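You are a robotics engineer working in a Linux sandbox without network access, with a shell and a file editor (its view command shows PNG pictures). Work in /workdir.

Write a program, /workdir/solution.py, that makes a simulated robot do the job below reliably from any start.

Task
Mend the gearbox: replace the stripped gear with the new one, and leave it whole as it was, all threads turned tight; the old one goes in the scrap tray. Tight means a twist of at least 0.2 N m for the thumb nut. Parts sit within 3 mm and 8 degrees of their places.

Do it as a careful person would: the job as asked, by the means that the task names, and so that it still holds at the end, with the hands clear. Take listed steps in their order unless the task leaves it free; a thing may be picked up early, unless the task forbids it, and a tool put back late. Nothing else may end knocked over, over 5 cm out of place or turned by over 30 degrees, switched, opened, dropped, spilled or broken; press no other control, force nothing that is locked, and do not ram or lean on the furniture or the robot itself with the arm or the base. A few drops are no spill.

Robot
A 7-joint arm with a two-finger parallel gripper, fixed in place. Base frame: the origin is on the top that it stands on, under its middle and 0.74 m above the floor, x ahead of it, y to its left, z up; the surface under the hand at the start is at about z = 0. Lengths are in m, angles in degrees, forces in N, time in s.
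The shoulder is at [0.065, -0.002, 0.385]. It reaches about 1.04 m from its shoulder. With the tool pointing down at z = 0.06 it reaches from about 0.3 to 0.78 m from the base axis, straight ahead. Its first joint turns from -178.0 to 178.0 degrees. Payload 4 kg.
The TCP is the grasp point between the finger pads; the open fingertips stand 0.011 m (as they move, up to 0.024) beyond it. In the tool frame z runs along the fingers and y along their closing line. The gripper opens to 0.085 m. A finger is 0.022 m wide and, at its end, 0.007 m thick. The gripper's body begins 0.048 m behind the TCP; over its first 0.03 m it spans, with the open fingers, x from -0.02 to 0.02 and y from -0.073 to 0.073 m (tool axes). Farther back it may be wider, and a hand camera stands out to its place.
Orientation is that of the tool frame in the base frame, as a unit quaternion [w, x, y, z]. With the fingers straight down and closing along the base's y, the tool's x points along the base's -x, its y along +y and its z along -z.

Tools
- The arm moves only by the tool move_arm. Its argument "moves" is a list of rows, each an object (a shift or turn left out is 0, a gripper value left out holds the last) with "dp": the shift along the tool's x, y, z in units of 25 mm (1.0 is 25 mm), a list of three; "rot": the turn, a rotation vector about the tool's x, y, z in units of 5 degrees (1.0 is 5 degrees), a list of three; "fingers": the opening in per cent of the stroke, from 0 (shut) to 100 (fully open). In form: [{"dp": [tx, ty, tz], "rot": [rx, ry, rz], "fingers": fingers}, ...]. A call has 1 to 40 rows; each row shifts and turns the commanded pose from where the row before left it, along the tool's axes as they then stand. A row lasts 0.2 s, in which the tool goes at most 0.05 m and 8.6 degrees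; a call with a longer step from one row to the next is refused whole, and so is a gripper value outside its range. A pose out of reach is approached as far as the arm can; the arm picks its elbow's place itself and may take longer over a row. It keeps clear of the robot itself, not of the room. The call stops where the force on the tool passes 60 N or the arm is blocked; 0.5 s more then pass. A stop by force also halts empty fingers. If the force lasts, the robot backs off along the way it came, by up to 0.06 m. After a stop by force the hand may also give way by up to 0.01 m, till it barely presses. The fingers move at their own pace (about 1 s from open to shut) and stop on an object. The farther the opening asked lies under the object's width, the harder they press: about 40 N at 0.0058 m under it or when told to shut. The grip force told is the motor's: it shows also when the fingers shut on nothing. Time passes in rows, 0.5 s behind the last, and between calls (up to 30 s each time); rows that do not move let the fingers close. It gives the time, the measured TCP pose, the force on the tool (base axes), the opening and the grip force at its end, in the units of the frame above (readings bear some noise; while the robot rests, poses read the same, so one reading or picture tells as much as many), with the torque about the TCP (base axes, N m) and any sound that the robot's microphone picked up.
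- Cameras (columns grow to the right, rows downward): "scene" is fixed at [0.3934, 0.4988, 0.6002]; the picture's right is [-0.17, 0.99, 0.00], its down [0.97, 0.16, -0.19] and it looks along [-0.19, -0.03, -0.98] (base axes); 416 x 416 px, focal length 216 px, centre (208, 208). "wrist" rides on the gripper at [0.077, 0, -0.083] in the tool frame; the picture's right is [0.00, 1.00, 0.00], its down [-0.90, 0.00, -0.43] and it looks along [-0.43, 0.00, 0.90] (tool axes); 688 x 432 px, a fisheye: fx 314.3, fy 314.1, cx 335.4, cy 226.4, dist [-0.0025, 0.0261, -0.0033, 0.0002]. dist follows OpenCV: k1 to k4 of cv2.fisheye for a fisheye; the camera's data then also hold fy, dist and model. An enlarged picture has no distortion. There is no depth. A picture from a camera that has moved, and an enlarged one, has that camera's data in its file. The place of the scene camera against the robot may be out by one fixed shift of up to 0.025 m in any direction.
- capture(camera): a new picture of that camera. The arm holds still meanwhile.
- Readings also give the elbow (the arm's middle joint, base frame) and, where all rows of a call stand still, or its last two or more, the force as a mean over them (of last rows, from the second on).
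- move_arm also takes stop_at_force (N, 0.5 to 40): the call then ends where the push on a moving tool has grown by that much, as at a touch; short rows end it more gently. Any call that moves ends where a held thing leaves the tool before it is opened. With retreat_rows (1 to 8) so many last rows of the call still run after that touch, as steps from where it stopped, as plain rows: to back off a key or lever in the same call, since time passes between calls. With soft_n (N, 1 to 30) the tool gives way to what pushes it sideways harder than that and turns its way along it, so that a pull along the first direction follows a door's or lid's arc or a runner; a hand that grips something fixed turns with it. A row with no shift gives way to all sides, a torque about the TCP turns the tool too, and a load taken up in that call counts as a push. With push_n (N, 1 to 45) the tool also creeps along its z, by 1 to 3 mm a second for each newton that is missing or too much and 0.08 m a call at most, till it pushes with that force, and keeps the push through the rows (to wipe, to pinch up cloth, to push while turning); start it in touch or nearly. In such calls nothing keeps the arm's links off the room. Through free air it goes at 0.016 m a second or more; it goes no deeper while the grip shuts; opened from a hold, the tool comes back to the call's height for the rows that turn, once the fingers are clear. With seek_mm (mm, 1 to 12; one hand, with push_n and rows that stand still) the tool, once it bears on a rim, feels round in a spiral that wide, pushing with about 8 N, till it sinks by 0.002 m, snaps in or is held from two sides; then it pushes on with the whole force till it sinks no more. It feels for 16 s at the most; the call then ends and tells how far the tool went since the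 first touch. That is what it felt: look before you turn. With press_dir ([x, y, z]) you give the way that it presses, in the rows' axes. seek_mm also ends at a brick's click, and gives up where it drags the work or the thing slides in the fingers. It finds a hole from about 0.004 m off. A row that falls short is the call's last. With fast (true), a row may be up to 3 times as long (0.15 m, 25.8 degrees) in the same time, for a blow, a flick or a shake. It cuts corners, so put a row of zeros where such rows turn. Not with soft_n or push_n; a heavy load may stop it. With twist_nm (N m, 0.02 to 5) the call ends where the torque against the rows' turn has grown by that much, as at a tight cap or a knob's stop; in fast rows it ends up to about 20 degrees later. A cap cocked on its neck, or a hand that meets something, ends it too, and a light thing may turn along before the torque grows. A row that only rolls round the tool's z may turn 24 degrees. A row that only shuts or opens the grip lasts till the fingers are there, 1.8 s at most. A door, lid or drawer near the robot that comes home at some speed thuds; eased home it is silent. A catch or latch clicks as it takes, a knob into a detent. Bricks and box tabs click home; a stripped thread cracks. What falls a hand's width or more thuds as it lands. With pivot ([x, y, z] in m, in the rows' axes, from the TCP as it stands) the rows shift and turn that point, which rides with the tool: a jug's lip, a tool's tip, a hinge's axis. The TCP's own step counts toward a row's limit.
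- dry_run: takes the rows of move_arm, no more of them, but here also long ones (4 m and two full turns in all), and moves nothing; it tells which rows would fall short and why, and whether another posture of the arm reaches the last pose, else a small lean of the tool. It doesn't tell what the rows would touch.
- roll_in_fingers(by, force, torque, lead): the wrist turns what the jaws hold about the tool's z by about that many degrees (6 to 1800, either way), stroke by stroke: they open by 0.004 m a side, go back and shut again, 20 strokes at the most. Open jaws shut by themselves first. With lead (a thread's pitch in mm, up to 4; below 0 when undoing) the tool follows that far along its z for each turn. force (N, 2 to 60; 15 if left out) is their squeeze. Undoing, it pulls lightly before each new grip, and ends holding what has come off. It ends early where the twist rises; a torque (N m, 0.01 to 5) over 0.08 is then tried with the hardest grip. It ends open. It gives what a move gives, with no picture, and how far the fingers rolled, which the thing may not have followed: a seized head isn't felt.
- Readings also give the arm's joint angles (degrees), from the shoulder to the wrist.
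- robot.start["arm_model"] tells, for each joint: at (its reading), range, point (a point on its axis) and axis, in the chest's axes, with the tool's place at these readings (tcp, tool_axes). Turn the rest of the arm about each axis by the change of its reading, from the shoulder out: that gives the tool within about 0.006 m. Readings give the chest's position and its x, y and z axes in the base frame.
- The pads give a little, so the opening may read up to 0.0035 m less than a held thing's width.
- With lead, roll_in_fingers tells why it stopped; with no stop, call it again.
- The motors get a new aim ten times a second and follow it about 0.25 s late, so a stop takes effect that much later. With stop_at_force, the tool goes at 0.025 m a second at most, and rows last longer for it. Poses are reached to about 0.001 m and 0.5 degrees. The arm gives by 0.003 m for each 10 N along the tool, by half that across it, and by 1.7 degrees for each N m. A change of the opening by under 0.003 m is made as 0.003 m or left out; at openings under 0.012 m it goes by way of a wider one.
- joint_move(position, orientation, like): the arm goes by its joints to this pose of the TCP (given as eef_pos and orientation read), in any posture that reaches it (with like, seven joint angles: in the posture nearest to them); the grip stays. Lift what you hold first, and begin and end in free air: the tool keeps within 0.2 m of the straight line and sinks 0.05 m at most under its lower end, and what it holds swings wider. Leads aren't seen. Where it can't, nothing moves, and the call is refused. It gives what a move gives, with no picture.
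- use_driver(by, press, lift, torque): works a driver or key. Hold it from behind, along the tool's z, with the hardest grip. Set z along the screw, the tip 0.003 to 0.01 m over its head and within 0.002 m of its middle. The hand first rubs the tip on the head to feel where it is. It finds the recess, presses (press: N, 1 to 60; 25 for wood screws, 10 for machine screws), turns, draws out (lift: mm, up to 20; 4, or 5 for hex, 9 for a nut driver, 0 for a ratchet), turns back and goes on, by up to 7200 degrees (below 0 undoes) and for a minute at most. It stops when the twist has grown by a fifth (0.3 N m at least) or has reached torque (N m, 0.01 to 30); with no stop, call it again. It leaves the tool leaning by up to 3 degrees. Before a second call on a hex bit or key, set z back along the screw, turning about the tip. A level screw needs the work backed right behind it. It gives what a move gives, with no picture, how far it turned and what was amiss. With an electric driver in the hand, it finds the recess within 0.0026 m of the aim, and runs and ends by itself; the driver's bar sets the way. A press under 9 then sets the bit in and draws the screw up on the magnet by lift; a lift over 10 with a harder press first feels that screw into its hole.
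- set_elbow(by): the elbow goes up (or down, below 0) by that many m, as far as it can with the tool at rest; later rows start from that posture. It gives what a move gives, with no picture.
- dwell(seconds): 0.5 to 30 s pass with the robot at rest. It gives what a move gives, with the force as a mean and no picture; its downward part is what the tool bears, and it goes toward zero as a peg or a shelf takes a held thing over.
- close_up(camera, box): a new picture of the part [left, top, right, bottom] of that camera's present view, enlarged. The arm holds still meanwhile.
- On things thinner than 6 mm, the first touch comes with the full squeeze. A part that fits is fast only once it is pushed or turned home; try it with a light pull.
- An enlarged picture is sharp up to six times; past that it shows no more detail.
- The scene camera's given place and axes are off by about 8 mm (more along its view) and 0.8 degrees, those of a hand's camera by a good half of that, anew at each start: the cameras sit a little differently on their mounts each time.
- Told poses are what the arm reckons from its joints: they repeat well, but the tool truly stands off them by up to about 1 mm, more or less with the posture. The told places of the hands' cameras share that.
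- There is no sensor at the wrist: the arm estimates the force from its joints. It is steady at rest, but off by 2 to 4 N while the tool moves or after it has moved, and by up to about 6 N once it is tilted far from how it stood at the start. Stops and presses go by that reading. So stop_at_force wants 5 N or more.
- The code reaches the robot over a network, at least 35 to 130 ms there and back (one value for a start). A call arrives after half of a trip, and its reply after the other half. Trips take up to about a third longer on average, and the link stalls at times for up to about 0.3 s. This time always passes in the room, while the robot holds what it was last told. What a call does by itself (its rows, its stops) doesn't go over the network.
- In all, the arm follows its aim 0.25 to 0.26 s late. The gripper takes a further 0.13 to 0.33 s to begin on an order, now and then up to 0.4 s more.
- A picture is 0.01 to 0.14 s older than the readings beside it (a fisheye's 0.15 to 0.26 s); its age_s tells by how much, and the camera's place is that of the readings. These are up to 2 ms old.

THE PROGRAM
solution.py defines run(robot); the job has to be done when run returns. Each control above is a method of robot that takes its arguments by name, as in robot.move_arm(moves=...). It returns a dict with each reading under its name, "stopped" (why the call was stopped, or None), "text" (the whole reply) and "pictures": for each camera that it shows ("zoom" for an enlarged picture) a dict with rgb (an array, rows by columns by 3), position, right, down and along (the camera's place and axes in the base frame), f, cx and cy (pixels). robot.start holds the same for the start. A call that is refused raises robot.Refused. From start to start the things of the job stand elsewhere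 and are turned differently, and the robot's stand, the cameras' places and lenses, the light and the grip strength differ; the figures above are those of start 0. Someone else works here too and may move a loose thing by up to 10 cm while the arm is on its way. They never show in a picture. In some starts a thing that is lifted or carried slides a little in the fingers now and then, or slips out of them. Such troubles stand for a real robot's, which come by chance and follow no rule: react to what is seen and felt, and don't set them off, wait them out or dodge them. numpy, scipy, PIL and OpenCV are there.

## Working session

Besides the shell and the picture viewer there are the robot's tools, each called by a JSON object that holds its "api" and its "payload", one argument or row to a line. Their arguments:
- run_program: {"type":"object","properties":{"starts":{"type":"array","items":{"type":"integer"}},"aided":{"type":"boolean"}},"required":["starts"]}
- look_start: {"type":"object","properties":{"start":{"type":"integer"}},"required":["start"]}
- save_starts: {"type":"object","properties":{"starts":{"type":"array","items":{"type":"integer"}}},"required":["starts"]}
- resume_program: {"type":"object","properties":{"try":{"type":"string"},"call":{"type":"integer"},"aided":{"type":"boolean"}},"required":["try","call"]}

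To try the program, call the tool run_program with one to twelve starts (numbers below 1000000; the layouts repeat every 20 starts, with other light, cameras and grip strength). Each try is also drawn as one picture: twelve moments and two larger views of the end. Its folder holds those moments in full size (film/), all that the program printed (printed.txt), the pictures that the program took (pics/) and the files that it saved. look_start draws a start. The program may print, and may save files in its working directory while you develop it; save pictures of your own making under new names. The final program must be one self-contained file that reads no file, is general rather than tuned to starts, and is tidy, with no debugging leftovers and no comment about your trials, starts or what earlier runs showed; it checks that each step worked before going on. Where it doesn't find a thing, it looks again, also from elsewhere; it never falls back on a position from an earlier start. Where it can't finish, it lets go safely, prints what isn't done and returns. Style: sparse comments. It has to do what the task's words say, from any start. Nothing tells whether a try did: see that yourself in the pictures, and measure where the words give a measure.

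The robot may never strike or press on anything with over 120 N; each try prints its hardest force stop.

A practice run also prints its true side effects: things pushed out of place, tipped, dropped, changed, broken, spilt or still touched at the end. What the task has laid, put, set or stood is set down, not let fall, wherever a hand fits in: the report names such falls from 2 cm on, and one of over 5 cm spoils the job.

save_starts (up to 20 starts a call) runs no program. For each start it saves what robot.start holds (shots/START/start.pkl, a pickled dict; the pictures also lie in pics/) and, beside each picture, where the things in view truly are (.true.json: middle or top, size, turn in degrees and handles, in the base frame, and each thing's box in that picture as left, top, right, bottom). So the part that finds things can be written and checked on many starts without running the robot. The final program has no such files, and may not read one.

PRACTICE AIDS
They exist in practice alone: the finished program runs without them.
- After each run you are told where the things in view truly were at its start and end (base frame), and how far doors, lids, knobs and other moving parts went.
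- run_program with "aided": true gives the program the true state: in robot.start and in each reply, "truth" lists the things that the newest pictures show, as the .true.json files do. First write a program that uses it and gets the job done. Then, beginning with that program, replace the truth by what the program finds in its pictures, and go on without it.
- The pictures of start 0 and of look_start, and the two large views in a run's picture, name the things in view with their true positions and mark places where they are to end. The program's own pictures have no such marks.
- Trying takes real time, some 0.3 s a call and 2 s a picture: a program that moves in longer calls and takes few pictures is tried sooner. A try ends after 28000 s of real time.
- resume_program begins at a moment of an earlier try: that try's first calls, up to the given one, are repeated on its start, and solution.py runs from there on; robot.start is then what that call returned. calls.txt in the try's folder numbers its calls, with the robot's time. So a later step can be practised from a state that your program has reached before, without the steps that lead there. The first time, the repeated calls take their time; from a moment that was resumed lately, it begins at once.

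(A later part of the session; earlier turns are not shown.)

```bash
cd /workdir && cat dev/p4_bench.py dev/p5_job.py
```

```text
# ---------------------------------------------------------------- bench

MATCH = 0.27
SURVEY_HEIGHT = 370.0


class Bench:
    """What is known of the things on the bench, and the looking that keeps it so."""

    def __init__(self, arm):
        self.arm = arm
        self.gearbox = Thing("gearbox", CLOSED, "red", (70, 13, 0))
        self.tray = Thing("scrap tray", [Pan()], "red", (62, 52, 0))
        self.old = Thing("stripped gear", GEAR, "yellow", (0, 0, 23), (-40, 34), (-160, -110), 59, 16)
        self.new = Thing("new gear", GEAR, "light", (0, 0, 23), (-40, 34), (-160, -110), 59, 16)
        self.black = Thing("black gear", BLACK, "dark", (0, 0, 25), (0, 43), (-80, -110), 52, 16)
        self.blue = Thing("blue gear", BLUE, "blue", (0, 0, 25), (40, 52), (0, -110), 33.5, 22)
        self.disc = Thing("encoder disc", DISC, "light", (0, 0, 24), (40, 70), (80, -110), 29, 18)
        self.bridge = Thing("bridge", BRIDGE, "red", (98, 13, 0), (0, 85), (0, -180), 27, 28)
        self.nuts = [Thing("thumb nut", NUT, "yellow", (0, 0, 11), (x, 89), (1.9 * x, -40), 27.5, 26.8)
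                     for x in (-STUD_X, STUD_X)]
        self.fitted = self.nuts + [self.bridge, self.disc, self.blue, self.black, self.old]
        self.things = self.fitted + [self.new, self.tray]
        self.box = self.chart = self.yaw = None
        self.surveyed = False
        self.taken, self.mistaken, self.missed = [], [], []

    def seat(self, part):
        return self.box @ standing([part.seat[0], 0, part.seat[1]])

    def yaws(self, limit):
        return about(self.yaw, range(0, limit, 15))

    def others(self, thing):
        return [t for t in self.things if t is not thing and t.pose is not None]

    def bodies(self, thing):
        return [(FRAME, self.box)] * bool(self.box) + [(t.solids, t.pose) for t in self.others(thing)]

    def touches(self, P, part, margin):
        return any(within(solids, pose.local(P), margin).any() for solids, pose in self.bodies(part))

    def first_views(self):
        arm = self.arm
        azimuth = min(arm.azimuth(arm.pose.p), MAST)
        for r, yaw, lean in ((340, 0, 10), (340, 50, 15), (340, -50, 15), (420, 0, 28), (340, 90, 20), (340, -90, 20)):
            yield Pose(arm.shoulder * FLAT + toward(azimuth) * r + UP * SURVEY_HEIGHT, hand(azimuth + yaw, lean))

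    def views(self, centre, near=None):
        """Tool poses that overlook the bench round the centre; the first suits the point near best."""
        azimuth, r = self.arm.azimuth(centre), max(self.arm.distance(centre), 420)
        over = standing(self.arm.shoulder * FLAT + toward(azimuth) * r + UP * SURVEY_HEIGHT, azimuth)
        leans = (22, 0) if near is not None and over.local(near)[0] > 60 else (0, 22)
        return [Pose(over([0, y, 0]), hand(azimuth + yaw, lean)) for y, yaw, lean in
                ((0, 0, leans[0]), (0, 0, leans[1]), (120, -40, 15), (-120, 40, 15), (120, 60, 0), (-120, -60, 0))]

    def overlook(self, pose):
        self.arm.travel(pose, 200 if self.box else 280, gap=85)
        self.arm.raise_elbow()
        view = self.arm.picture()
        if self.chart:
            self.chart.add(view)
        return view

    def over_box(self, view, point, margin):
        return bool(self.box) and PLATE.inside(self.box.local(view.on_level(view.pixel(point), 33)), margin)

    def covered(self, thing, point):
        return thing is not self.tray and any(t.distance(point) < 5 for t in self.others(thing))

    def guesses(self, thing, view, point, yaw=0.0):
        """The poses that the thing may have if it shows at this point of the view."""
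        if thing is self.gearbox:
            return [Pose(point * FLAT, R) for R in thing.stances(yaw, False)]
        fallen = self.surveyed and thing is not self.tray
        turns = thing.stances(yaw, fallen) + (thing.stances(yaw + 90, False) if thing is self.tray else [])
        levels = [0, 33, 60, 88] if fallen and self.over_box(view, point, 25) else [0]
        levels += [t.pose(t.skin)[:, 2].max() for t in self.others(thing)
                   if fallen and t.pose.p[2] < 25 and t.distance(point) < 0]
        return [thing.resting(view.on_level(view.pixel(point), z + min(thing.middle[2], 12)) * FLAT + UP * z, R)
                for z in levels for R in turns] + [self.seat(thing)] * fallen

    def on_bench(self, thing, point):
        if thing in (self.gearbox, self.tray):
            return True
        return abs(self.box.local(point)[1]) < 300 and self.chart.read(self.chart.unknown, point)[0] < 8

    def likely(self, thing, pose):
        """Whether the thing would stay in this pose: at rest on the bench, propped on something or lying on it."""
        low = pose.p[2] - thing.depth(pose.R)
        if low < -8 or any(norm(pose.p - at.p) < 7 and pose.R[:, 2] @ at.R[:, 2] > 0.95 for at in self.missed):
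            return False
        if low < 6 and min(abs(tilt_of(pose.R) - rest) for rest in thing.rests) < 10:
            return True
        P = pose(np.vstack([thing.skin, thing.body]))
        P = P[np.any([within(solids, at.local(P), 5) for solids, at in self.bodies(thing)] + [P[:, 2] < -8], 0)]
        return len(P) > 0 and (low < 6 or norm((P.mean(0) - pose(thing.middle)) * FLAT) < 0.6 * thing.radius)

    def plausible(self, thing, view, pose, share):
        """Whether a match can be this thing: of its colour, outside the others, and not a lookalike behind it."""
        if thing is self.gearbox:
            return share > MATCH
        body = pose(thing.body)
        if any(within(solids, at.local(body), -1.5).mean() > 0.25 for solids, at in self.bodies(thing)):
            return False
        alike = [view.pixel(t.pose(t.body)) for t in self.others(thing) if t.colour == thing.colour]
        behind = alike and (KDTree(np.vstack(alike)).query(view.pixel(body))[0] < 3 * view.scale(pose.p)).mean() > 0.5
        need = 0.52 if behind and thing.round or not self.likely(thing, pose) else MATCH + 0.07 * thing.round
        if view.ranges is not None and view.shows(body).mean() < 0.4:
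            return False
        return share > need and off_colour(view, thing, pose) < 0.25 and self.on_bench(thing, pose.p)

    def spot(self, thing, view, near):
        """Looks for the thing in this view, enlarging the likely places one by one."""
        level, radius = (92, 5000) if thing is self.gearbox else (10, 500)
        found = [(norm((point - near) * FLAT) / radius - score, point, yaw, self.over_box(view, point, 8))
                 for score, point, yaw in blots(view, thing, level)
                 if self.on_bench(thing, point) and all(norm((p - point) * FLAT) > 15 for p in self.mistaken)]
        found = sorted(found, key=lambda blot: blot[0] + blot[3] + 0.7 * self.covered(thing, blot[1]))[:5]
        if self.surveyed and thing is not self.tray and norm((self.seat(thing).p - near) * FLAT) < 60:
            found.insert(2, (0, self.seat(thing)(thing.middle), self.yaw, True))
        for _, point, yaw, crowded in found:
            if crowded and (thing is self.tray or not self.surveyed):
                continue
            reach = 30 if thing in (self.tray, self.black) else 20
            close = self.arm.zoom(point, thing.radius + reach + 5)
            if self.surveyed:
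                close.screen(self.bodies(thing), point)
            rise = 8 if crowded or not self.box else 4 if self.surveyed else 2
            tilt = 1 if thing in (self.gearbox, self.tray) else 8
            pose, share = recognise(close, thing, self.guesses(thing, view, point, yaw), reach, 1.0,
                                    [8, 8, rise, tilt, tilt, 3], partial(self.likely, thing))
            if self.plausible(thing, close, pose, share):
                thing.pose = thing.raised(pose)
                if thing is self.tray:
                    self.chart.explain(thing)
                return True
        return False

    def search(self, thing, near, views=None):
        thing.pose = None
        for pose in views or self.views(self.box.p, near):
            if self.spot(thing, self.overlook(pose), near):
                return
        self.mistaken.clear()
        raise Trouble(f"the {thing.name} is not to be seen")

    def confirm(self, thing, reach=12, in_the_way=(), fallen=False):
        """Looks closely where the thing should be, from where the hand is, and mends its pose."""
        pose, middle = thing.pose, thing.pose(thing.middle)
        close = self.arm.zoom(middle, thing.radius + reach + 3)
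        close.blocks += in_the_way
        guesses = [Pose(pose.p, turn(UP, a) @ pose.R) for a in about(0, [0] if thing.round else [0, 2, 4])]
        if fallen:
            close.screen(self.bodies(thing), middle)
            guesses += [thing.resting(middle * FLAT + UP * thing.level(pose), R)
                        for R in thing.stances(heading(pose.R[:, 0]), True)]
        tilt = 1 if thing is self.tray else 5
        pose, share = recognise(close, thing, guesses, reach, 0.8, [5, 5, 3, tilt, tilt, 3],
                                partial(self.likely, thing))
        seen = share > MATCH and off_colour(close, thing, pose) < 0.3
        thing.pose = thing.raised(Pose(pose.p, trued(trued(pose.R, UP, 4), -UP, 8))) if seen else None
        return seen

    def find_gearbox(self):
        arm, gearbox = self.arm, self.gearbox
        self.search(gearbox, arm.pose.p, self.first_views())
        self.search(gearbox, gearbox.pose.p, self.views(gearbox.pose.p))
        centre, azimuth = gearbox.pose.p * FLAT, arm.azimuth(gearbox.pose.p)
        self.yaw = azimuth + wrap(2 * (heading(gearbox.pose.R[:, 0]) - azimuth)) / 2
        views = []
        for yaw, z in ((0, 200), (-100, 190), (100, 190), (0, 170)):
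            arm.go(Pose(centre + UP * z, hand(self.yaw + yaw)), rest=2)
            views.insert(0, arm.zoom(centre + UP * 95, 130))
        arm.fix, box = calibrate(views, standing(centre, self.yaw), self.nuts[0])
        wheel = np.array([[-40 + 21 * np.cos(a), 21 * np.sin(a) * side, 41] for a in np.linspace(1, 2.1, 8)
                          for side in (-1, 1)])
        ends = [box, box @ standing(np.zeros(3), 180)]
        self.box = max(ends, key=lambda end: sum(
            (view.sample(view.log, view.pixel(end(wheel))[None]) @ [1, 0, -1]).sum() for view in views))
        self.chart = Chart(self.box)
        for part in self.fitted:
            part.pose = self.seat(part)

    def survey(self):
        for n, pose in enumerate(self.views(self.box.p)):
            view = self.overlook(pose)
            missing = [t for t in (self.tray, self.new) if t.pose is None and not self.spot(t, view, self.box.p)]
            if n and not missing:
                self.surveyed = True
                return
        raise Trouble(f"the {missing[0].name} is not to be seen")

    def clear(self, tool, gap, part, margin, above):
        """Whether the hand comes down to this pose, by way of the one above, without meeting anything but the part."""
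        P = tool(hand_points(gap))
        behind = P[(self.box.local(P)[:, 1] > 0) & (P[:, 2] < 280)]
        way = above.p - tool.p
        if P[:, 2].min() < 0.5 or any((behind[:, 2] + s[2] < 2.2 * (
                self.chart.read(self.chart.unknown, behind + s) + 3 * margin)).any() for s in (0 * way, way)):
            return False
        P = np.vstack([P + shift for shift in (0 * way, way / 3, way * 2 / 3, way, way + 30 * UP)])
        return not self.touches(P[P[:, 2] < 115], part, margin)

    def places(self, part):
        """Free places for the part on the bench, the handiest first."""
        spots = floor_grid(np.zeros(3), 300)[::4, ::4].reshape(-1, 3)
        spots = self.box(spots[np.abs(spots[:, 1]) < 185])
        row = [0] if part.round else np.linspace(-85, 85, 7)
        P = spots[:, None] + np.outer(row, self.box.R[:, 0])
        need = part.blot[1] + part.blot[2] + 24
        free = (self.chart.read(self.chart.free, P) > need).all(1)
        free &= ~FRAME[0].inside(self.box.local(P), need + 8).any(1)
        for thing in self.others(part):
            free &= (thing.distance(P) > max(need, 40)).all(1)
        for place in self.taken:
            free &= (norm(P - place, axis=-1) > need + 30).all(1)
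        r = norm((spots - self.arm.shoulder) * FLAT, axis=1)
        local = self.box.local(spots)
        cost = norm(local[:, :2] - part.home, axis=1) + 200 * (local[:, 1] > 40)
        cost += 8 * np.maximum(self.arm.azimuth(spots) - MAST, 0)
        cost += 2 * np.maximum(400 - r, 0) + 2 * np.maximum(self.chart.read(self.chart.unknown, spots) + 125, 0)
        free &= (r > 310) & (r < 680)
        return spots[free][np.argsort(cost[free])]


def calibrate(views, box, nut):
    """The camera's true place on the hand and the gearbox's pose, from views all round it."""
    marks = []
    for view in views:
        for x in (-STUD_X, STUD_X):
            guess = box @ standing([x, 0, nut.seat[1]])
            if view.shows(guess(nut.middle)[None], 25)[0]:
                pose, share = recognise(view, nut, [guess], 18, 0.6, [5, 5, 8, 1, 1, 1])
                if share > MATCH:
                    marks.append((view, [x, 0, nut.seat[1] + 17], view.pixel(pose([0, 0, 17]))))
    if len(marks) < len(views) + 1:
        raise Trouble("the gearbox's nuts are not clear to see")

    def place(x):
        slips = np.r_[0, 0, 0, x[9:]].reshape(-1, 3)
        for view, slip in zip(views, slips):
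            view.set_fix(x[:6] + np.r_[slip, 0, 0, 0])
        return box @ standing([x[6], x[7], 0], x[8])

    def misses(x):
        pose = place(x)
        miss = [(view.pixel(pose(P)) - uv) / view.scale(pose(P)) for view, P, uv in marks]
        return np.r_[np.ravel(miss) / 0.3, x / sigma]

    sigma = np.r_[5, 5, 6, 0.5, 0.5, 0.5, 20, 20, 10, [0.4] * 3 * (len(views) - 1)]
    rough = least_squares(misses, np.zeros(len(sigma)), loss="soft_l1").x
    x, share, _ = refine(views, CLOSED, place, sigma, start=rough)
    if share < MATCH:
        raise Trouble("the gearbox doesn't look as it should")
    return x[:6], place(x)


# ---------------------------------------------------------------- job

TRAVEL = 118.0  # a carried part's lowest point clears the gearbox at this height
HOVER = 45.0
STROKE = 290.0
ROOM = (5, 24, 0), (1.5, 14, 0), (0, 8, 0), (0, 8, 4), (0, 8, 7)  # margin, spare opening and extra height of a grip
SHIFTS = sorted(([x, 0, -15 - z] for x in range(-8, 9, 2) for z in range(0, 13, 2)), key=lambda s: 2 * abs(s[0]) - s[2])
BACK_LEAN, FORE_LEAN = 38.0, 70.0  # leaning any farther brings the camera or the gripper down to the bench


def tipped(yaw, tilt):
    return turn(UP, yaw) @ turn(SIDE, -tilt)


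def backed(tool, by=HOVER):
    return tool.shifted(8 * UP - (by - 8) * tool.R[:, 2])


def skew(R):
    """The tilt that a part, held with these axes in the tool frame, has when the tool points straight down."""
    return np.degrees(np.arctan2(-R[0, 2], -R[2, 2]))


def askew(R):
    """Whether a part so held has its axis toward a finger."""
< truncated lines 284-457 >
...elf.last_seen = part.pose(part.middle)
            if self.on_stud(part):
                self.unscrew(part)
                return self.lift()
            try:
                tool, width, gap = self.plan(part, part.pose)
            except Cramped:
                if part.round and not any(norm(p - self.last_seen) < 10 for p in self.cramped):
                    self.cramped.append(self.last_seen)
                    bench.mistaken += [self.last_seen] * lost
                    raise
                self.drag(part)
                continue
            try:
                arm.travel(backed(tool), self.height(), gap=gap)
            except Trouble:
                self.blocked.append(tool)
                raise
            arm.raise_elbow()
            if not known:
                if bench.confirm(part, fallen=fallen):
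                    known = norm(part.pose(part.middle) - self.last_seen) < 8
                else:
                    bench.mistaken += [self.last_seen] * lost
                continue
            try:
                if arm.go(tool, step=8, touch=12):
                    self.blocked.append(tool)
                    raise Trouble(f"the fingers met something at the {part.name}")
                self.close_on(part, width)
            except Trouble:
                arm.go(backed(arm.pose), step=10, touch=22)
                raise
            self.slide_out()
            if tilt_of(-tool.R) > 10:
                self.pull(arm.aim.shifted(8 * UP))
                self.pull(backed(arm.aim.shifted(-8 * UP)))
            return self.lift()
        raise Trouble(f"the {part.name} can't be made out from close by")

    def fetch(self, part):
        """Lifts the part in a straight grip; sets it down and grips it anew as often as that takes."""
        for _ in range(7):
            if self.arm.holding:
                self.lift()
            else:
                self.pick(part)
            if tilt_of(-self.held.R) < 6 and abs(self.held.p[2] - part.grip) < 11:
                return
            self.park(part)
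        raise Trouble(f"the {part.name} can't be set upright")

    def inspect(self):
        """Sees how the part now sits between the fingers."""
        arm, part = self.arm, self.part
        pads = Pose(np.array([0, 0, 15.0]), np.eye(3))
        guesses = [arm.pose @ Pose(pads.p + [0, 0, slid], turn(SIDE, pitch)) @ pads.inverse() @ self.held
                   for slid in (0, 6, 12, -6) for pitch in (0, 7, -7, 15, -15)]
        close = arm.zoom(guesses[0](part.middle), part.radius + 10)
        pose, share = recognise(close, part, guesses, 9, 0.6, [4, 4, 4, 0.7, 5, 0.7])
        if share > MATCH:
            self.held = arm.pose.inverse() @ Pose(pose.p, trued(pose.R, guesses[0].R[:, 2], 2.5))

    def descend(self, goal, force):
        """Lets the part down toward the goal till it bears; returns how far over the goal that is."""
        tool = goal @ self.held.inverse()
        self.arm.go(tool.shifted(-20 * UP), step=4, touch=force)
        return (self.arm.pose @ self.held).p[2] - goal.p[2]

    def hover(self, goal, clearance):
        """Brings the part over the goal and looks at it; tells whether it has kept its angle in the fingers."""
        arm, tool, before = self.arm, goal @ self.held.inverse(), skew(self.held.R)
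        arm.travel(tool.shifted(UP * (clearance + 14)), self.height(tool.R, hand(0)), step=25)
        arm.raise_elbow()
        self.inspect()
        return abs(wrap(skew(self.held.R) - before)) < 4

    def can_right(self, part, pose):
        """Whether the part, lying so, can be gripped in a way that brings it nearer to upright."""
        with suppress(Trouble):
            R = self.plan(part, pose, straight=True)[0].R.T @ pose.R
            return part.settle(abs(least_tilt(R)) + 5) < tilt_of(pose.R) - 10
        return False

    def resting_place(self, part):
        """A free place for the held part, as upright as this grip allows, and the tilt that it will take there."""
        arm, bench, held = self.arm, self.bench, skew(self.held.R)
        spots = bench.places(part)
        for share in (1, 0.8, 0.6, 0):
            tilt = wrap(held + share * wrap(least_tilt(self.held.R) - held))
            rest = part.settle(abs(tilt) + 5)
            if 0 < share < 1 and rest >= part.settle(abs(held)):
                continue
            for spot, yaw in product(spots[::1 if abs(held) < 25 else 3], bench.yaws(120 if part.round else 1)):
                goal = part.resting(spot, tipped(yaw, np.copysign(max(abs(tilt), rest), tilt)))
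                tool = goal @ self.held.inverse()
                if not arm.at_ease(tool) or not bench.clear(tool.shifted(6 * UP), round(arm.gap + 16), part, 8,
                                                            tool.shifted(HOVER * UP)):
                    continue
                if not rest or self.can_right(part, part.resting(spot, tipped(yaw, np.copysign(rest, tilt)))):
                    return goal, rest
        raise Trouble(f"there is no place to put the {part.name}")

    def put_aside(self, part):
        """Sets down in the open a part that is held askew, tipped toward upright."""
        arm, bench = self.arm, self.bench
        R = max((hand(bench.yaw) @ turn([roll, 0, 0]) for roll in (25, -25)), key=lambda R: (R @ self.held.R)[2, 2])
        for spot in bench.places(part):
            tool = Pose(spot + 40 * UP, R)
            if bench.clear(tool, round(arm.gap + 16), part, 10, tool.shifted(HOVER * UP)):
                arm.travel(tool.shifted(HOVER * UP), self.height(R) + 15, step=25)
                arm.go(tool.shifted(-20 * UP), step=4, touch=6)
                self.let_go()
                part.pose, self.last_seen = None, spot
                return
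        raise Trouble(f"there is no place to put the {part.name}")

    def roll_over(self, bridge):
        """Rights the upturned bridge: stands one rib on the edge of the gearbox's plate and lets it roll off."""
        arm, bench = self.arm, self.bench
        for x, side in product((-40, -65, 70), (-1, 1)):
            spot = bench.box([x, side * (PLATE.hi[1] + 9), PLATE.hi[2]])
            goal = bridge.resting(spot, hand(bench.yaw) @ self.held.R)
            tool = goal @ self.held.inverse()
            landing = goal(bridge.body) * FLAT + 20 * side * bench.box.R[:, 1] + 5 * UP
            if (bench.clear(tool, round(arm.gap + 16), bridge, 0, tool.shifted(HOVER * UP))
                    and not bench.touches(landing, bridge, 3)):
                arm.travel(tool.shifted(HOVER * UP), self.height(), step=25)
                self.descend(goal, 6)
                self.let_go()
                bridge.pose, self.last_seen = None, spot
                return
        raise Trouble("there is no place to turn the bridge over")

    def park(self, part):
        if askew(self.held.R):
            return self.put_aside(part)
        if not part.round and tilt_of(-self.held.R) > 135:
            return self.roll_over(part)
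        goal, rest = self.resting_place(part)
        if not self.hover(goal, 45):
            goal, rest = self.resting_place(part)
        self.arm.travel((goal @ self.held.inverse()).shifted(UP * 45), self.height(hand(0)), step=10)
        over = self.descend(goal, 6)
        if over > (13 if self.arm.steep(self.arm.pose) else 7):
            self.bench.taken = self.bench.taken[-2:] + [goal.p * FLAT]
            raise Trouble(f"the place for the {part.name} isn't free")
        self.let_go()
        self.last_seen = part.pose.p
        falls = rest or tilt_of(goal.R) > 10 or over < -4.5
        part.pose = None if falls else standing(part.pose.p * FLAT, heading(part.pose.R[:, 0]))

    def scrap(self, gear):
        arm, bench, tray = self.arm, self.bench, self.bench.tray
        if tray.pose is not None:
            self.last_seen = tray.pose.p
            self.hover(standing(tray.pose.p, bench.yaw), TRAVEL)
            load = self.held(gear.skin)
            bench.confirm(tray, 35, [Block(load.min(0), load.max(0))])
        if tray.pose is None:
            self.park(gear)
            bench.search(tray, self.last_seen)
            raise Trouble("the scrap tray had been moved")
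        goal = standing(tray.pose.p * FLAT + 4 * UP, bench.yaw)
        arm.travel((goal @ self.held.inverse()).shifted(40 * UP), self.height(), step=25)
        if self.descend(goal, 6) > 8:
            raise Trouble("the gear met something in the scrap tray")
        self.let_go()

    def scrapped(self):
        bench = self.bench
        for thing in (bench.tray, bench.old):
            bench.search(thing, thing.pose.p)
        return (np.abs(bench.tray.pose.local(bench.old.pose(bench.old.middle))) < [50, 40, 45]).all()

    def mount(self, part):
        arm, bench = self.arm, self.bench
        seat, nut = bench.seat(part), part in bench.nuts
        top = STUD_TOP if nut or part is bench.bridge else SHAFT_TOP
        goal = standing(seat.p * FLAT + UP * THREAD_TOP, arm.azimuth(seat.p)) if nut else standing(seat.p, bench.yaw)
        self.hover(goal, top - goal.p[2] + 5)
        if abs(skew(self.held.R)) > 12:
            raise Trouble(f"the {part.name} has turned in the fingers")
        arm.go((goal @ self.held.inverse()).shifted(UP * (top - goal.p[2] + 5)), step=10)
        for tries_left in (2, 1, 0):
            if self.descend(goal, 8 if tries_left == 2 else 12) < 2.5:
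                break
            if not tries_left:
                raise Trouble(f"the {part.name} doesn't go home")
            arm.send([{}] * 3, push_n=8, seek_mm=4)
            goal = Pose((arm.pose @ self.held).p * FLAT + goal.p * UP, goal.R)
        if nut:
            self.screw_on(part)
        else:
            self.let_go()
        part.pose = seat
        if not bench.confirm(part, 8) or norm(part.pose.p - seat.p) > 3 or tilt_of(part.pose.R) > 6:
            raise Trouble(f"the {part.name} doesn't sit in its place")
        part.pose = seat

    def wind_up(self, nut, foot, roll):
        """Brings the open fingers round the nut, with the wrist rolled for the next stroke."""
        arm = self.arm
        tool = Pose(foot + UP * nut.grip, hand(arm.azimuth(foot) + roll))
        arm.send([fingers(nut.width + 8)] + roll_rows(roll - arm.roll()))
        if norm(arm.pose.p - tool.p) > 1 and arm.go(tool, step=8, touch=15):
            raise Trouble("the fingers met something at the thumb nut")

    def unscrew(self, nut):
        arm, local = self.arm, self.bench.box.local(nut.pose.p)
        foot = self.bench.box([np.copysign(STUD_X, local[0]), 0, local[2]])
        arm.travel(Pose(foot + UP * (nut.grip + 32), hand(arm.azimuth(foot))), TRAVEL + 26, gap=nut.width + 12)
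        arm.raise_elbow()
        for _ in range(14):
            self.wind_up(nut, foot, -STROKE / 2)
            arm.send([fingers(0)] + roll_rows(STROKE))
            self.check_grip(nut, nut.width)
            z = arm.pose.p[2]
            arm.send([{"dp": [0, 0, -2 / 25]}] * 2 + [{}] * 2)
            if arm.pose.p[2] - z > 2.7 and abs(arm.force[2]) < 5.5:
                nut.pose = standing(arm.pose.p - UP * nut.grip)
                return self.close_on(nut, nut.width)
            arm.go(arm.pose.shifted(UP * (z - arm.pose.p[2])))
            foot[2] = min(foot[2] + PITCH * STROKE / 360, THREAD_TOP + 1)
        arm.grip(nut.width + 12)
        raise Trouble("the thumb nut doesn't come off")

    def screw_on(self, nut):
        arm, seat = self.arm, self.bench.seat(nut)
        foot = seat.p * FLAT + UP * THREAD_TOP
        nut.pose = standing(foot)
        arm.grip(nut.width + 8)
        arm.go(Pose(foot + UP * nut.grip, hand(arm.azimuth(foot))))
        for _ in range(18):
            self.wind_up(nut, foot, STROKE / 2)
            arm.send([fingers(0), {"dp": [0, 0, 1.2 / 25]}] + roll_rows(-STROKE), twist_nm=0.25)
            self.check_grip(nut, nut.width)
            foot[2] = max(foot[2] - PITCH * (STROKE / 2 - arm.roll()) / 360, seat.p[2])
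            if arm.stopped and foot[2] < seat.p[2] + 2:
                arm.read(self.robot.roll_in_fingers(by=60, force=40, torque=0.3, lead=PITCH))
                if "twist" in arm.stopped:
                    arm.grip(nut.width + 12)
                    return arm.rise(arm.pose.p[2] + HOVER, step=15, rest=2)
        arm.grip(nut.width + 12)
        raise Trouble("the thumb nut doesn't get tight")

    def persist(self, step, part):
        """Fetches the part and does the step with it; after a mishap, looks again and starts over."""
        arm, mishaps = self.arm, Counter()
        while sum(mishaps.values()) < 12 and max(mishaps.values(), default=0) < 4:
            try:
                self.fetch(part)
                return step(part)
            except (Trouble, self.robot.Refused) as trouble:
                print(f"{part.name}: {trouble}")
                mishaps[str(trouble)] += 0.5 if isinstance(trouble, Dropped) else 1
                if isinstance(trouble, Dropped):
                    arm.grip(part.width + 12)
                    self.last_seen = arm.pose.p
                elif isinstance(trouble, Stuck):
                    self.let_go()
                if not arm.holding:
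                    part.pose = None
        raise Trouble(f"the {part.name} can't be managed")

    def work(self):
        bench = self.bench
        for look in (bench.find_gearbox, bench.survey):
            try:
                look()
            except Trouble as trouble:
                print(f"looking again: {trouble}")
                look()
        steps = [(f"taking off the {part.name}", self.park, part) for part in bench.fitted[:-1]]
        steps += [("scrapping the stripped gear", self.scrap, bench.old)]
        steps += [(f"fitting the {part.name}", self.mount, part)
                  for part in [bench.new, bench.black, bench.blue, bench.disc, bench.bridge] + bench.nuts]
        self.todo = [text for text, _, _ in steps] + ["checking the scrap tray"]
        for _, step, part in steps:
            self.persist(step, part)
            self.todo.pop(0)
        for _ in range(3):
            if self.scrapped():
                return self.todo.clear()
            self.persist(self.scrap, bench.old)

    def withdraw(self):
        """Puts down whatever is still held, on the spot if need be, and lifts the hand clear."""
        arm = self.arm
        steps = [self.lift, lambda: self.park(self.part)] * 3
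        steps += [lambda: arm.go(arm.pose.shifted(-UP * arm.pose.p[2]), step=4, touch=6), self.let_go]
        for step in steps:
            with suppress(Trouble, self.robot.Refused):
                if arm.holding:
                    step()
        with suppress(Trouble, self.robot.Refused):
            arm.rise(250)


def run(robot):
    job = Job(robot)
    try:
        job.work()
    except Exception as trouble:
        print(f"Stopped: {trouble}.")
    job.withdraw()
    print("Not done: " + "; ".join(job.todo) + "." if job.todo else "The gearbox is mended.")
```

```bash
cd /workdir && sed -n 20,215p dev/p5_job.py
```

```text
    """The tilt that a part, held with these axes in the tool frame, has when the tool points straight down."""
    return np.degrees(np.arctan2(-R[0, 2], -R[2, 2]))


def askew(R):
    """Whether a part so held has its axis toward a finger."""
    return abs(R[1, 2]) > 0.3


def least_tilt(R):
    """The tilt nearest to upright that a part so held can be given by leaning the hand."""
    return min((wrap(skew(R) + lean) for lean in (np.clip(-skew(R), -BACK_LEAN, FORE_LEAN), FORE_LEAN)), key=abs)


def clamped(part, pose, tool):
    """The pose in the tool frame that a part lying so takes when the fingers shut on it."""
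    held = tool.inverse() @ pose
    if askew(held.R):
        return held
    axis = (tool.R[2] if tilt_of(pose.R) < 10 else held.R[:, 2]) * [1, 0, 1]
    axis /= norm(axis)
    return Pose(held(part.middle) * [1, 0, 1] - axis * part.middle[2], np.array([np.cross(axis, SIDE), -SIDE, axis]).T)


class Job:
    def __init__(self, robot):
        self.robot = robot
        self.arm = Arm(robot)
        self.bench = Bench(self.arm)
        self.untouched = list(self.bench.fitted)
        self.part = self.held = self.last_seen = None
        self.blocked, self.cramped = [], []
        self.todo = ["finding the parts"]

    def grasps(self, part, pose, R, higher):
        """The tool poses with these axes, and the widths, at which the pads get a hold of the part lying so."""
        holds, play = part.holds(), 3 + 20 * abs(R[:, 1] @ pose.R[:, 2])
        if askew(R.T @ pose.R):
            across = (part.skin - part.middle) @ pose.R.T @ R[:, 1]
            centre = part.middle + pose.R.T @ R[:, 1] * (across.max() + across.min()) / 2
            holds, play = [(centre, centre + np.outer(range(-3, 4), pose.R[2]), np.ptp(across))], 3
        for centre, contact, width in holds:
            tips, contact = hand_points(round(width + play)), pose(contact)
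            tips = tips[tips[:, 2] > -20]
            for shift in SHIFTS:
                tool = Pose(pose(centre) + higher * UP + R @ shift, R)
                x, _, z = tool.local(contact).T
                if (((np.abs(x) < 10) & (z < fingertip(width) - 2)).sum() >= min(4, len(contact))
                        and tool(tips)[:, 2].min() > part.level(pose) + 1.5
                        and not within(part.solids, pose.local(tool(tips)), 0.5).any()):
                    yield tool, width
                    break

    def grips(self, part, pose):
        """Lists of yaws and leans with which to grip the part, the best first."""
        tilt, azimuth, r = tilt_of(pose.R), self.arm.azimuth(pose.p), self.arm.distance(pose.p)
        lean = 0 if 250 < r < 700 else np.degrees(np.arcsin(np.clip((r - np.clip(r, 290, 675)) / 320, -0.5, 0.7)))
        yaws = self.bench.yaws(135)
        if not part.round:
            yield [(azimuth + wrap(2 * (heading(pose.R[:, 0]) - azimuth)) / 2, lean)]
            return
        if tilt < 10:
            yield [(yaw, lean) for yaw in (about(azimuth, (0, 15, 30)) if lean else yaws)]

        def cost(grip):
            R = hand(*grip).T @ pose.R
            swing = abs(wrap(grip[0] - yaw_of(self.arm.pose)))
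            return 20 * (abs(skew(R)) > 5) + abs(least_tilt(R)) + 0.3 * abs(grip[1]) + swing / 20

        along = [heading(side * pose.R[:, 2]) for side in (1, -1)] if 10 <= tilt < 165 else yaws
        leans = {0, 20, -20, 35, -min(tilt, BACK_LEAN), min(tilt, FORE_LEAN - 5)}
        for options in (sorted(product(along, leans), key=cost), product(yaws, (0, 20, 35, -20))):
            yield [(yaw, lean) for yaw, lean in options
                   if self.arm.at_ease(Pose(pose(part.middle) - 15 * hand(yaw, lean)[:, 2], hand(yaw, lean)))]

    def free_grips(self, part, pose, straight):
        for grips in self.grips(part, pose):
            turns = [hand(*grip) for grip in grips if not (straight and askew(hand(*grip).T @ pose.R))]
            for (margin, spare, higher), R in product(ROOM, turns):
                for tool, width in self.grasps(part, pose, R, higher):
                    gap = min(round(width + spare), 85)
                    if self.bench.clear(tool, gap, part, margin, backed(tool)) and not self.bench.touches(
                            tool(between_pads(width, gap)), part, 0):
                        yield tool, width, gap

    def plan(self, part, pose, straight=False):
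        """The best free way to grip the part, unlike those that met something: tool pose, width and opening."""
        first = None
        for grip in self.free_grips(part, pose, straight):
            if not any(norm(grip[0].p - t.p) < 15 and norm(rotvec(grip[0].R.T @ t.R)) < 35 for t in self.blocked):
                return grip
            first = first or grip
        if not first:
            raise Cramped(f"there is no way to grip the {part.name}")
        return first

    def drag(self, part):
        """Draws the part into the open, with the shut fingertips on top of it or hooked between its ribs."""
        arm, bench, pose = self.arm, self.bench, part.pose
        across, body = heading(pose.R[:, 0]) + 90, pose(part.body)
        turns = product(bench.yaws(120), (0, 180)) if part.round else product((across, across + 180), (0, 35, -35))
        ways = []
        for by, (yaw, aside) in product((40, 55, 70, 90), turns):
            way = toward(yaw + aside) * by
            top = pose(part.middle) * FLAT - 3.5 * toward(yaw) * (not part.round) + UP * body[:, 2].max()
            tool = Pose(top + UP * fingertip(0), hand(yaw))
            swept = np.vstack([body + way * share for share in (0.4, 0.7, 1, 1.2)])
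            met = [solids for solids, at in bench.bodies(part) if within(solids, at.local(swept), 1).any()]
            if all(s is NUT for s in met) and arm.at_ease(tool) and bench.clear(tool, 0, part, 0, backed(tool)):
                with suppress(Cramped):
                    self.plan(part, pose.shifted(0.75 * way))
                    ways.append((len(met), len(ways), tool, way))
        if not ways:
            raise Cramped(f"there is no way to grip the {part.name}")
        _, _, tool, way = min(ways)
        arm.travel(backed(tool, 20), self.height(), gap=0)
        arm.go(tool.shifted(-25 * UP), step=4, touch=6)
        arm.send([{}] * 5 + arm.rows(arm.pose.shifted(way), 1.5), push_n=8)
        part.pose = None
        arm.rise(self.height(), step=15)

    def check_grip(self, part, width, slack=4):
        if not width - slack < self.arm.gap < width + slack:
            self.arm.grip(width + 12)
            self.bench.missed = [part.pose] + self.bench.missed[:1]
            raise Trouble(f"the fingers missed the {part.name}")

    def close_on(self, part, width):
        arm = self.arm
        arm.grip(0)
        self.held = clamped(part, part.pose, arm.pose)
        self.check_grip(part, width, width - 5 if askew(self.held.R) else 4)
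        self.part, part.pose, arm.holding = part, None, arm.gap
        self.blocked, self.bench.missed = [], []

    def height(self, *others):
        """The height of the TCP at which the hand and its load clear the gearbox, also with these other axes."""
        depths = [self.part.depth(R @ self.held.R) - R[2] @ self.held.p
                  for R in (self.arm.pose.R, *others) if self.arm.holding]
        return TRAVEL + max([26] + depths)

    def pull(self, goal):
        if self.arm.go(goal, step=8, touch=22):
            raise Stuck(f"the {self.part.name} doesn't come free")

    def slide_out(self):
        """Slides the held part out from under the gearbox's plate, if it has got there."""
        arm, box, edge = self.arm, self.bench.box, PLATE.hi[1] + 4
        P = box.local((arm.pose @ self.held)(self.part.skin))
        y = P[(np.abs(P) < [PLATE.hi[0] - 4, edge - 2, PLATE.lo[2] - 2]).all(1), 1]
        if len(y):
            self.pull(arm.aim.shifted(box.R[:, 1] * np.sign(y.mean()) * (edge - np.abs(y).min()) + 2 * UP))

    def lift(self):
        short = self.height() - self.arm.aim.p[2]
        if short > 2:
            self.pull(self.arm.aim.shifted(short * UP))

    def let_go(self):
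        arm, part = self.arm, self.part
        part.pose = arm.pose @ self.held
        arm.grip(arm.gap + 16)
        arm.rise(arm.pose.p[2] + HOVER, step=15, rest=2)

    def on_stud(self, part):
        x, y, z = self.bench.box.local(part.pose.p)
        return part in self.bench.nuts and np.hypot(abs(x) - STUD_X, y) < 5 and z > 80 and tilt_of(part.pose.R) < 12

    def pick(self, part):
        """Finds the part and lifts it in whatever grip it allows."""
        arm, bench = self.arm, self.bench
        known = part in self.untouched
        self.untouched = [p for p in self.untouched if p is not part]
        fallen = False
        for _ in range(9):
            lost = part.pose is None
            if lost:
                known, fallen = False, True
                bench.search(part, self.last_seen)
            self.last_seen = part.pose(part.middle)
            if self.on_stud(part):
                self.unscrew(part)
                return self.lift()
            try:
                tool, width, gap = self.plan(part, part.pose)
            except Cramped:
                if part.round and not any(norm(p - self.last_seen) < 10 for p in self.cramped):
                    self.cramped.append(self.last_seen)
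                    bench.mistaken += [self.last_seen] * lost
                    raise
                self.drag(part)
                continue
            try:
                arm.travel(backed(tool), self.height(), gap=gap)
            except Trouble:
                self.blocked.append(tool)
```

```bash
cd /workdir && cat dev/p3_arm.py; cat dev/w.sh dev/s.sh dev/t32.py dev/x10.py
```

```text
# ---------------------------------------------------------------- arm

MAST = 85.0  # beyond this azimuth the elbow comes near the robot's mast


def yaw_of(tool):
    return heading(tool.R[:, 1]) + 90


def upright(tool):
    return Pose(tool.p, hand(yaw_of(tool)))


def fingers(gap):
    return {"fingers": min(100.0, gap / 0.85)}


def roll_rows(angle):
    """Rows that roll a downward tool counter-clockwise, seen from above."""
    n = int(abs(angle) / 23.5) + 1
    return [{"rot": [0, 0, -angle / n / 5]}] * n


class Arm:
    def __init__(self, robot):
        self.robot = robot
        self.fix = np.zeros(6)
        self.holding = 0.0
        self.read(robot.start)
        model = robot.start["arm_model"]
        joints = 1000 * (np.array(model["point"] + [model["tcp"]]) + robot.start["chest position"])
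        self.shoulder = joints[0] * FLAT + joints[1] * UP
        self.upper, self.fore, self.last = norm(np.diff(joints[1::2], axis=0), axis=1)
        self.lens = View(robot.start["pictures"]["wrist"], self.fix, self.pose)

    def read(self, reply):
        w, x, y, z = reply["orientation"]
        self.pose = self.aim = Pose(1000 * np.array(reply["eef_pos"]), Rotation.from_quat([x, y, z, w]).as_matrix())
        self.gap = 1000 * reply["opening"]
        self.joints = reply["joint angles"]
        self.force = np.array(reply["ft_force"])
        self.stopped = reply["stopped"] or ""
        if self.holding and ("left the tool" in self.stopped or self.gap < self.holding - 4):
            self.holding = 0.0
            raise Dropped("it slipped out of the fingers")

    def azimuth(self, p):
        return heading((p - self.shoulder).T)

    def distance(self, p):
        return norm((p - self.shoulder) * FLAT)

    def roll(self):
        wound = self.joints[4] + self.joints[6]
        return wound + wrap(yaw_of(self.pose) - self.azimuth(self.pose.p) - wound)

    def posture(self, tool):
        """The joint angles for this pose with the elbow straight up."""
        wrist, u, f = tool([0, 0, -self.last]) - self.shoulder, self.upper, self.fore
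        bend = np.arccos(np.clip((wrist @ wrist - u * u - f * f) / (2 * u * f), -1, 1))
        pitch = np.arctan2(norm(wrist[:2]), wrist[2]) - np.arctan2(f * np.sin(bend), u + f * np.cos(bend))
        pitch, bend = np.degrees([pitch, bend])
        R = (turn(UP, heading(wrist)) @ turn(SIDE, pitch + bend)).T @ tool.R
        return np.array([heading(wrist), pitch, 0, bend, -heading(R[:, 2]), tilt_of(R), heading(R[2])])

    def steep(self, tool):
        return tilt_of(-tool.R) > 30 and 250 < self.distance(tool.p) < 690

    def at_ease(self, tool):
        """Whether the arm comes down to this pose well away from its limits and from a straight wrist."""
        above, level = tool.shifted(120 * UP), upright(tool).R
        way = [tool, above] + [Pose(above.p, level @ turn(rotvec(level.T @ tool.R), share))
                               for share in (0, 0.2, 0.4, 0.7) if self.steep(tool)]
        q = np.array([self.posture(pose) for pose in way])
        if ((q[:, 0] > MAST + 10) & (q[:, 1] < 50)).any():
            return False
        q = np.abs(q)
        if tilt_of(-tool.R) < 10:
            return q[0, 3] < 143 and q[1, 3] > 15 and abs(wrap(yaw_of(tool) - self.azimuth(tool.p))) < 150
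        return ((q >= [0, 0, 0, 20, 0, 18, 0]) & (q < [170, 112, 1, 138, 110, 105, 164])).all()

    def send(self, rows, **options):
        for i in range(0, len(rows), 40):
            self.read(self.robot.move_arm(moves=rows[i:i + 40], **options))
            if self.stopped:
                break

    def rows(self, goal, step):
        start = self.aim
        swing = wrap(self.azimuth(goal.p) - self.azimuth(start.p))
        spin = wrap(yaw_of(goal) - self.azimuth(goal.p)) - self.roll() + swing
        rest = rotvec((turn(UP, spin) @ start.R).T @ goal.R)
        n = int(max(norm(goal.p - start.p) / step, (abs(spin) + norm(rest)) / 8)) + 1
        poses = [Pose(start.p + s * (goal.p - start.p), turn(UP, s * spin) @ start.R @ turn(rest, s))
                 for s in np.linspace(0, 1, n + 1)]
        return [{"dp": (a.local(b.p) / 25).tolist(), "rot": (rotvec(a.R.T @ b.R) / 5).tolist()}
                for a, b in zip(poses, poses[1:])]

    def go(self, goal, step=40, gap=None, rest=0, touch=None):
        """Goes straight to the goal. With touch, ends at that force and tells whether it did."""
        for tries_left in (3, 2, 1, 0):
            rows = self.rows(goal, step) + [{}] * rest
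            if gap is not None:
                rows[0].update(fingers(gap))
            self.send(rows, **({"stop_at_force": touch} if touch else {}))
            if "robot's body" not in self.stopped:
                break
            if not tries_left:
                raise Trouble("the arm is in its own way")
            self.read(self.robot.set_elbow(by=0.3 if self.joints[2] > 0 else -0.02))
        if self.stopped and touch:
            return True
        if self.stopped or norm(self.pose.p - goal.p) > 8:
            raise Trouble(f"the arm didn't get there: {self.stopped or 'it fell short'}")
        if norm(self.pose.p - goal.p) < 2:
            self.aim = Pose(goal.p + 0.4 * (self.pose.p - goal.p), goal.R @ turn(rotvec(goal.R.T @ self.pose.R), 0.4))
        return False

    def rise(self, z, **options):
        return z > self.pose.p[2] + 2 and self.go(self.aim.shifted(UP * (z - self.aim.p[2])), **options)

    def travel(self, goal, height, step=40, gap=None):
        """Goes to the goal by way of this height of the TCP; leans steeply only on the spot."""
        if norm((goal.p - self.pose.p) * FLAT) > 10 or norm(rotvec(goal.R.T @ self.pose.R)) > 10:
            self.rise(height, step=step)
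            if self.steep(self.aim):
                self.go(upright(self.aim))
            self.untwist()
            above = goal.shifted(UP * max(height - goal.p[2], 0))
            if self.steep(goal):
                self.go(upright(above), step, gap)
                self.raise_elbow()
            if goal.p[2] < height - 2:
                self.go(above, step, gap)
        self.go(goal, step, gap, rest=2)

    def untwist(self):
        """Turns a flipped forearm back, at a pose where the wrist is nearly straight and the hand hardly swings."""
        if abs(self.joints[4]) > 110:
            azimuth = self.azimuth(self.pose.p)
            tool = Pose(self.shoulder * FLAT + toward(azimuth) * 450 + UP * 300, hand(azimuth, 28))
            self.rise(300)
            self.send(self.rows(tool, 25))
            self.read(self.robot.joint_move(position=(tool.p / 1000).tolist(), like=self.posture(tool).tolist(),
                                            orientation=np.roll(Rotation.from_matrix(tool.R).as_quat(), 1).tolist()))

    def grip(self, gap):
        aim, self.holding = self.aim, 0.0
        self.send([fingers(gap)])
        if not self.stopped:
            self.aim = aim

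    def raise_elbow(self):
        if abs(self.joints[2]) > 15:
            self.read(self.robot.set_elbow(by=0.3))

    def picture(self):
        return View(self.robot.capture(camera="wrist")["pictures"]["wrist"], self.fix, self.pose, self.gap)

    def zoom(self, point, radius):
        self.lens.set_fix(self.fix)
        point = self.lens.tool(self.pose.local(point))
        size = np.array(self.lens.rgb.shape[1::-1])
        half = int(np.clip(self.lens.scale(point) * radius, 45, size.min() // 2))
        u, v = np.clip(self.lens.pixel(point), half, size - half).astype(int).tolist()
        reply = self.robot.close_up(camera="wrist", box=[u - half, v - half, u + half, v + half])
        return View(reply["pictures"]["zoom"], self.fix, self.pose, self.gap)


#!/bin/bash
# w.sh run pattern before after [nth]: a window of the short log round the nth match
f=/workdir/runs/$1/log.txt; n=$(grep -n -E "$2" $f | sed -n "${5:-1}p" | cut -d: -f1)
sed -n "$((n-$3)),$((n+$4))p" $f | /workdir/dev/l.sh | sed -E -e 's/dguess \[[^]]*\] //; s/ yaw [-0-9.]* [0-9.]*s//; s/ Mz [-0-9.]*//; s/\{.stop_at_force.: [0-9]*\} //; s/<(pick|fetch|_stress|_st|_w)[a-z_<]*//; s/thumb nut/nut/; s/encoder disc/disc/; s/ gear//; s/^[0-9]+ [0-9]+ //; s/\.[0-9]( |\]|,)/\1/g; s/\. / /g; s/, / /g; s/stopped in row 1: //' | grep -v -E "^(rise<travel|travel<over|set_elbow)" | cut -c1-130
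#!/bin/bash
# s.sh run_dir: only sightings, mishaps and grips
grep -E "SEE|PRINT|INJECT|close_on|descend|REFUSED|out of reach, .*row [0-9]* \(|untwist" "$@" | /workdir/dev/l.sh | sed -e 's/dguess \[[^]]*\] //; s/ yaw [-0-9.]* [0-9.]*s//; s/ F \[[^]]*\] Mz [-0-9.]*//; s/{.stop_at_force.: [0-9]*} //; s/<pick<fetch//; s/thumb nut/nut/' | cut -c1-150
import sys,glob,pickle,numpy as np
run=sys.argv[1]; name=sys.argv[2]
last=None
for f in sorted(glob.glob(f'/workdir/runs/{run}/*.pkl')):
    d=pickle.load(open(f,'rb'))
    for t in d.get('truth') or []:
        if t['name']==name:
            c=np.round(np.array(t.get('centre',t.get('top')))*1000)
            s=(tuple(c),t.get('yaw'),t.get('tilt'))
            if last is None or np.abs(np.array(s[0])-last[0]).max()>1.5: print(f.split('/')[-1],s)
            last=s


# fixture: the bridge is let fall till it lies on its back
import os
START = int(os.getcwd().split('start')[-1]); RNG = np.random.default_rng(START)
def _flip(self):
    bench, arm = self.bench, self.arm; part = bench.bridge
    bench.find_gearbox(); bench.survey(); self.todo = []
    for nut in bench.nuts: self.persist(self.park, nut)
    def report(tag):
        PX.dwell(seconds=1); PX.capture(camera='wrist'); c, t = PX.true(part, arm.pose.p)
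        log('INJECT', tag, '->', *(('unseen',) if c is None else (bench.box.local(c).round(), 'tilt', t.get('tilt'))))
    def drop(part):
        d = RNG.uniform(18, 50)
        tool = standing(bench.box([0, -d, 0]), bench.yaw) @ self.held.inverse(); tool = tool.shifted(UP * (self.height() - tool.p[2]))
        arm.travel(tool, self.height()); arm.grip(arm.gap + 12); self.last_seen = arm.pose.p; part.pose = None
        report('drop %.0f' % d)
    roll = self.roll_over
    def r(p): roll(p); report('roll')
    self.roll_over = r
    try:
        for k in range(7): self.persist(drop, part)
        self.persist(self.park, part)
    except Trouble as t: print('FAIL', t)
if 3000 <= START < 4000: Job.work = _flip
```

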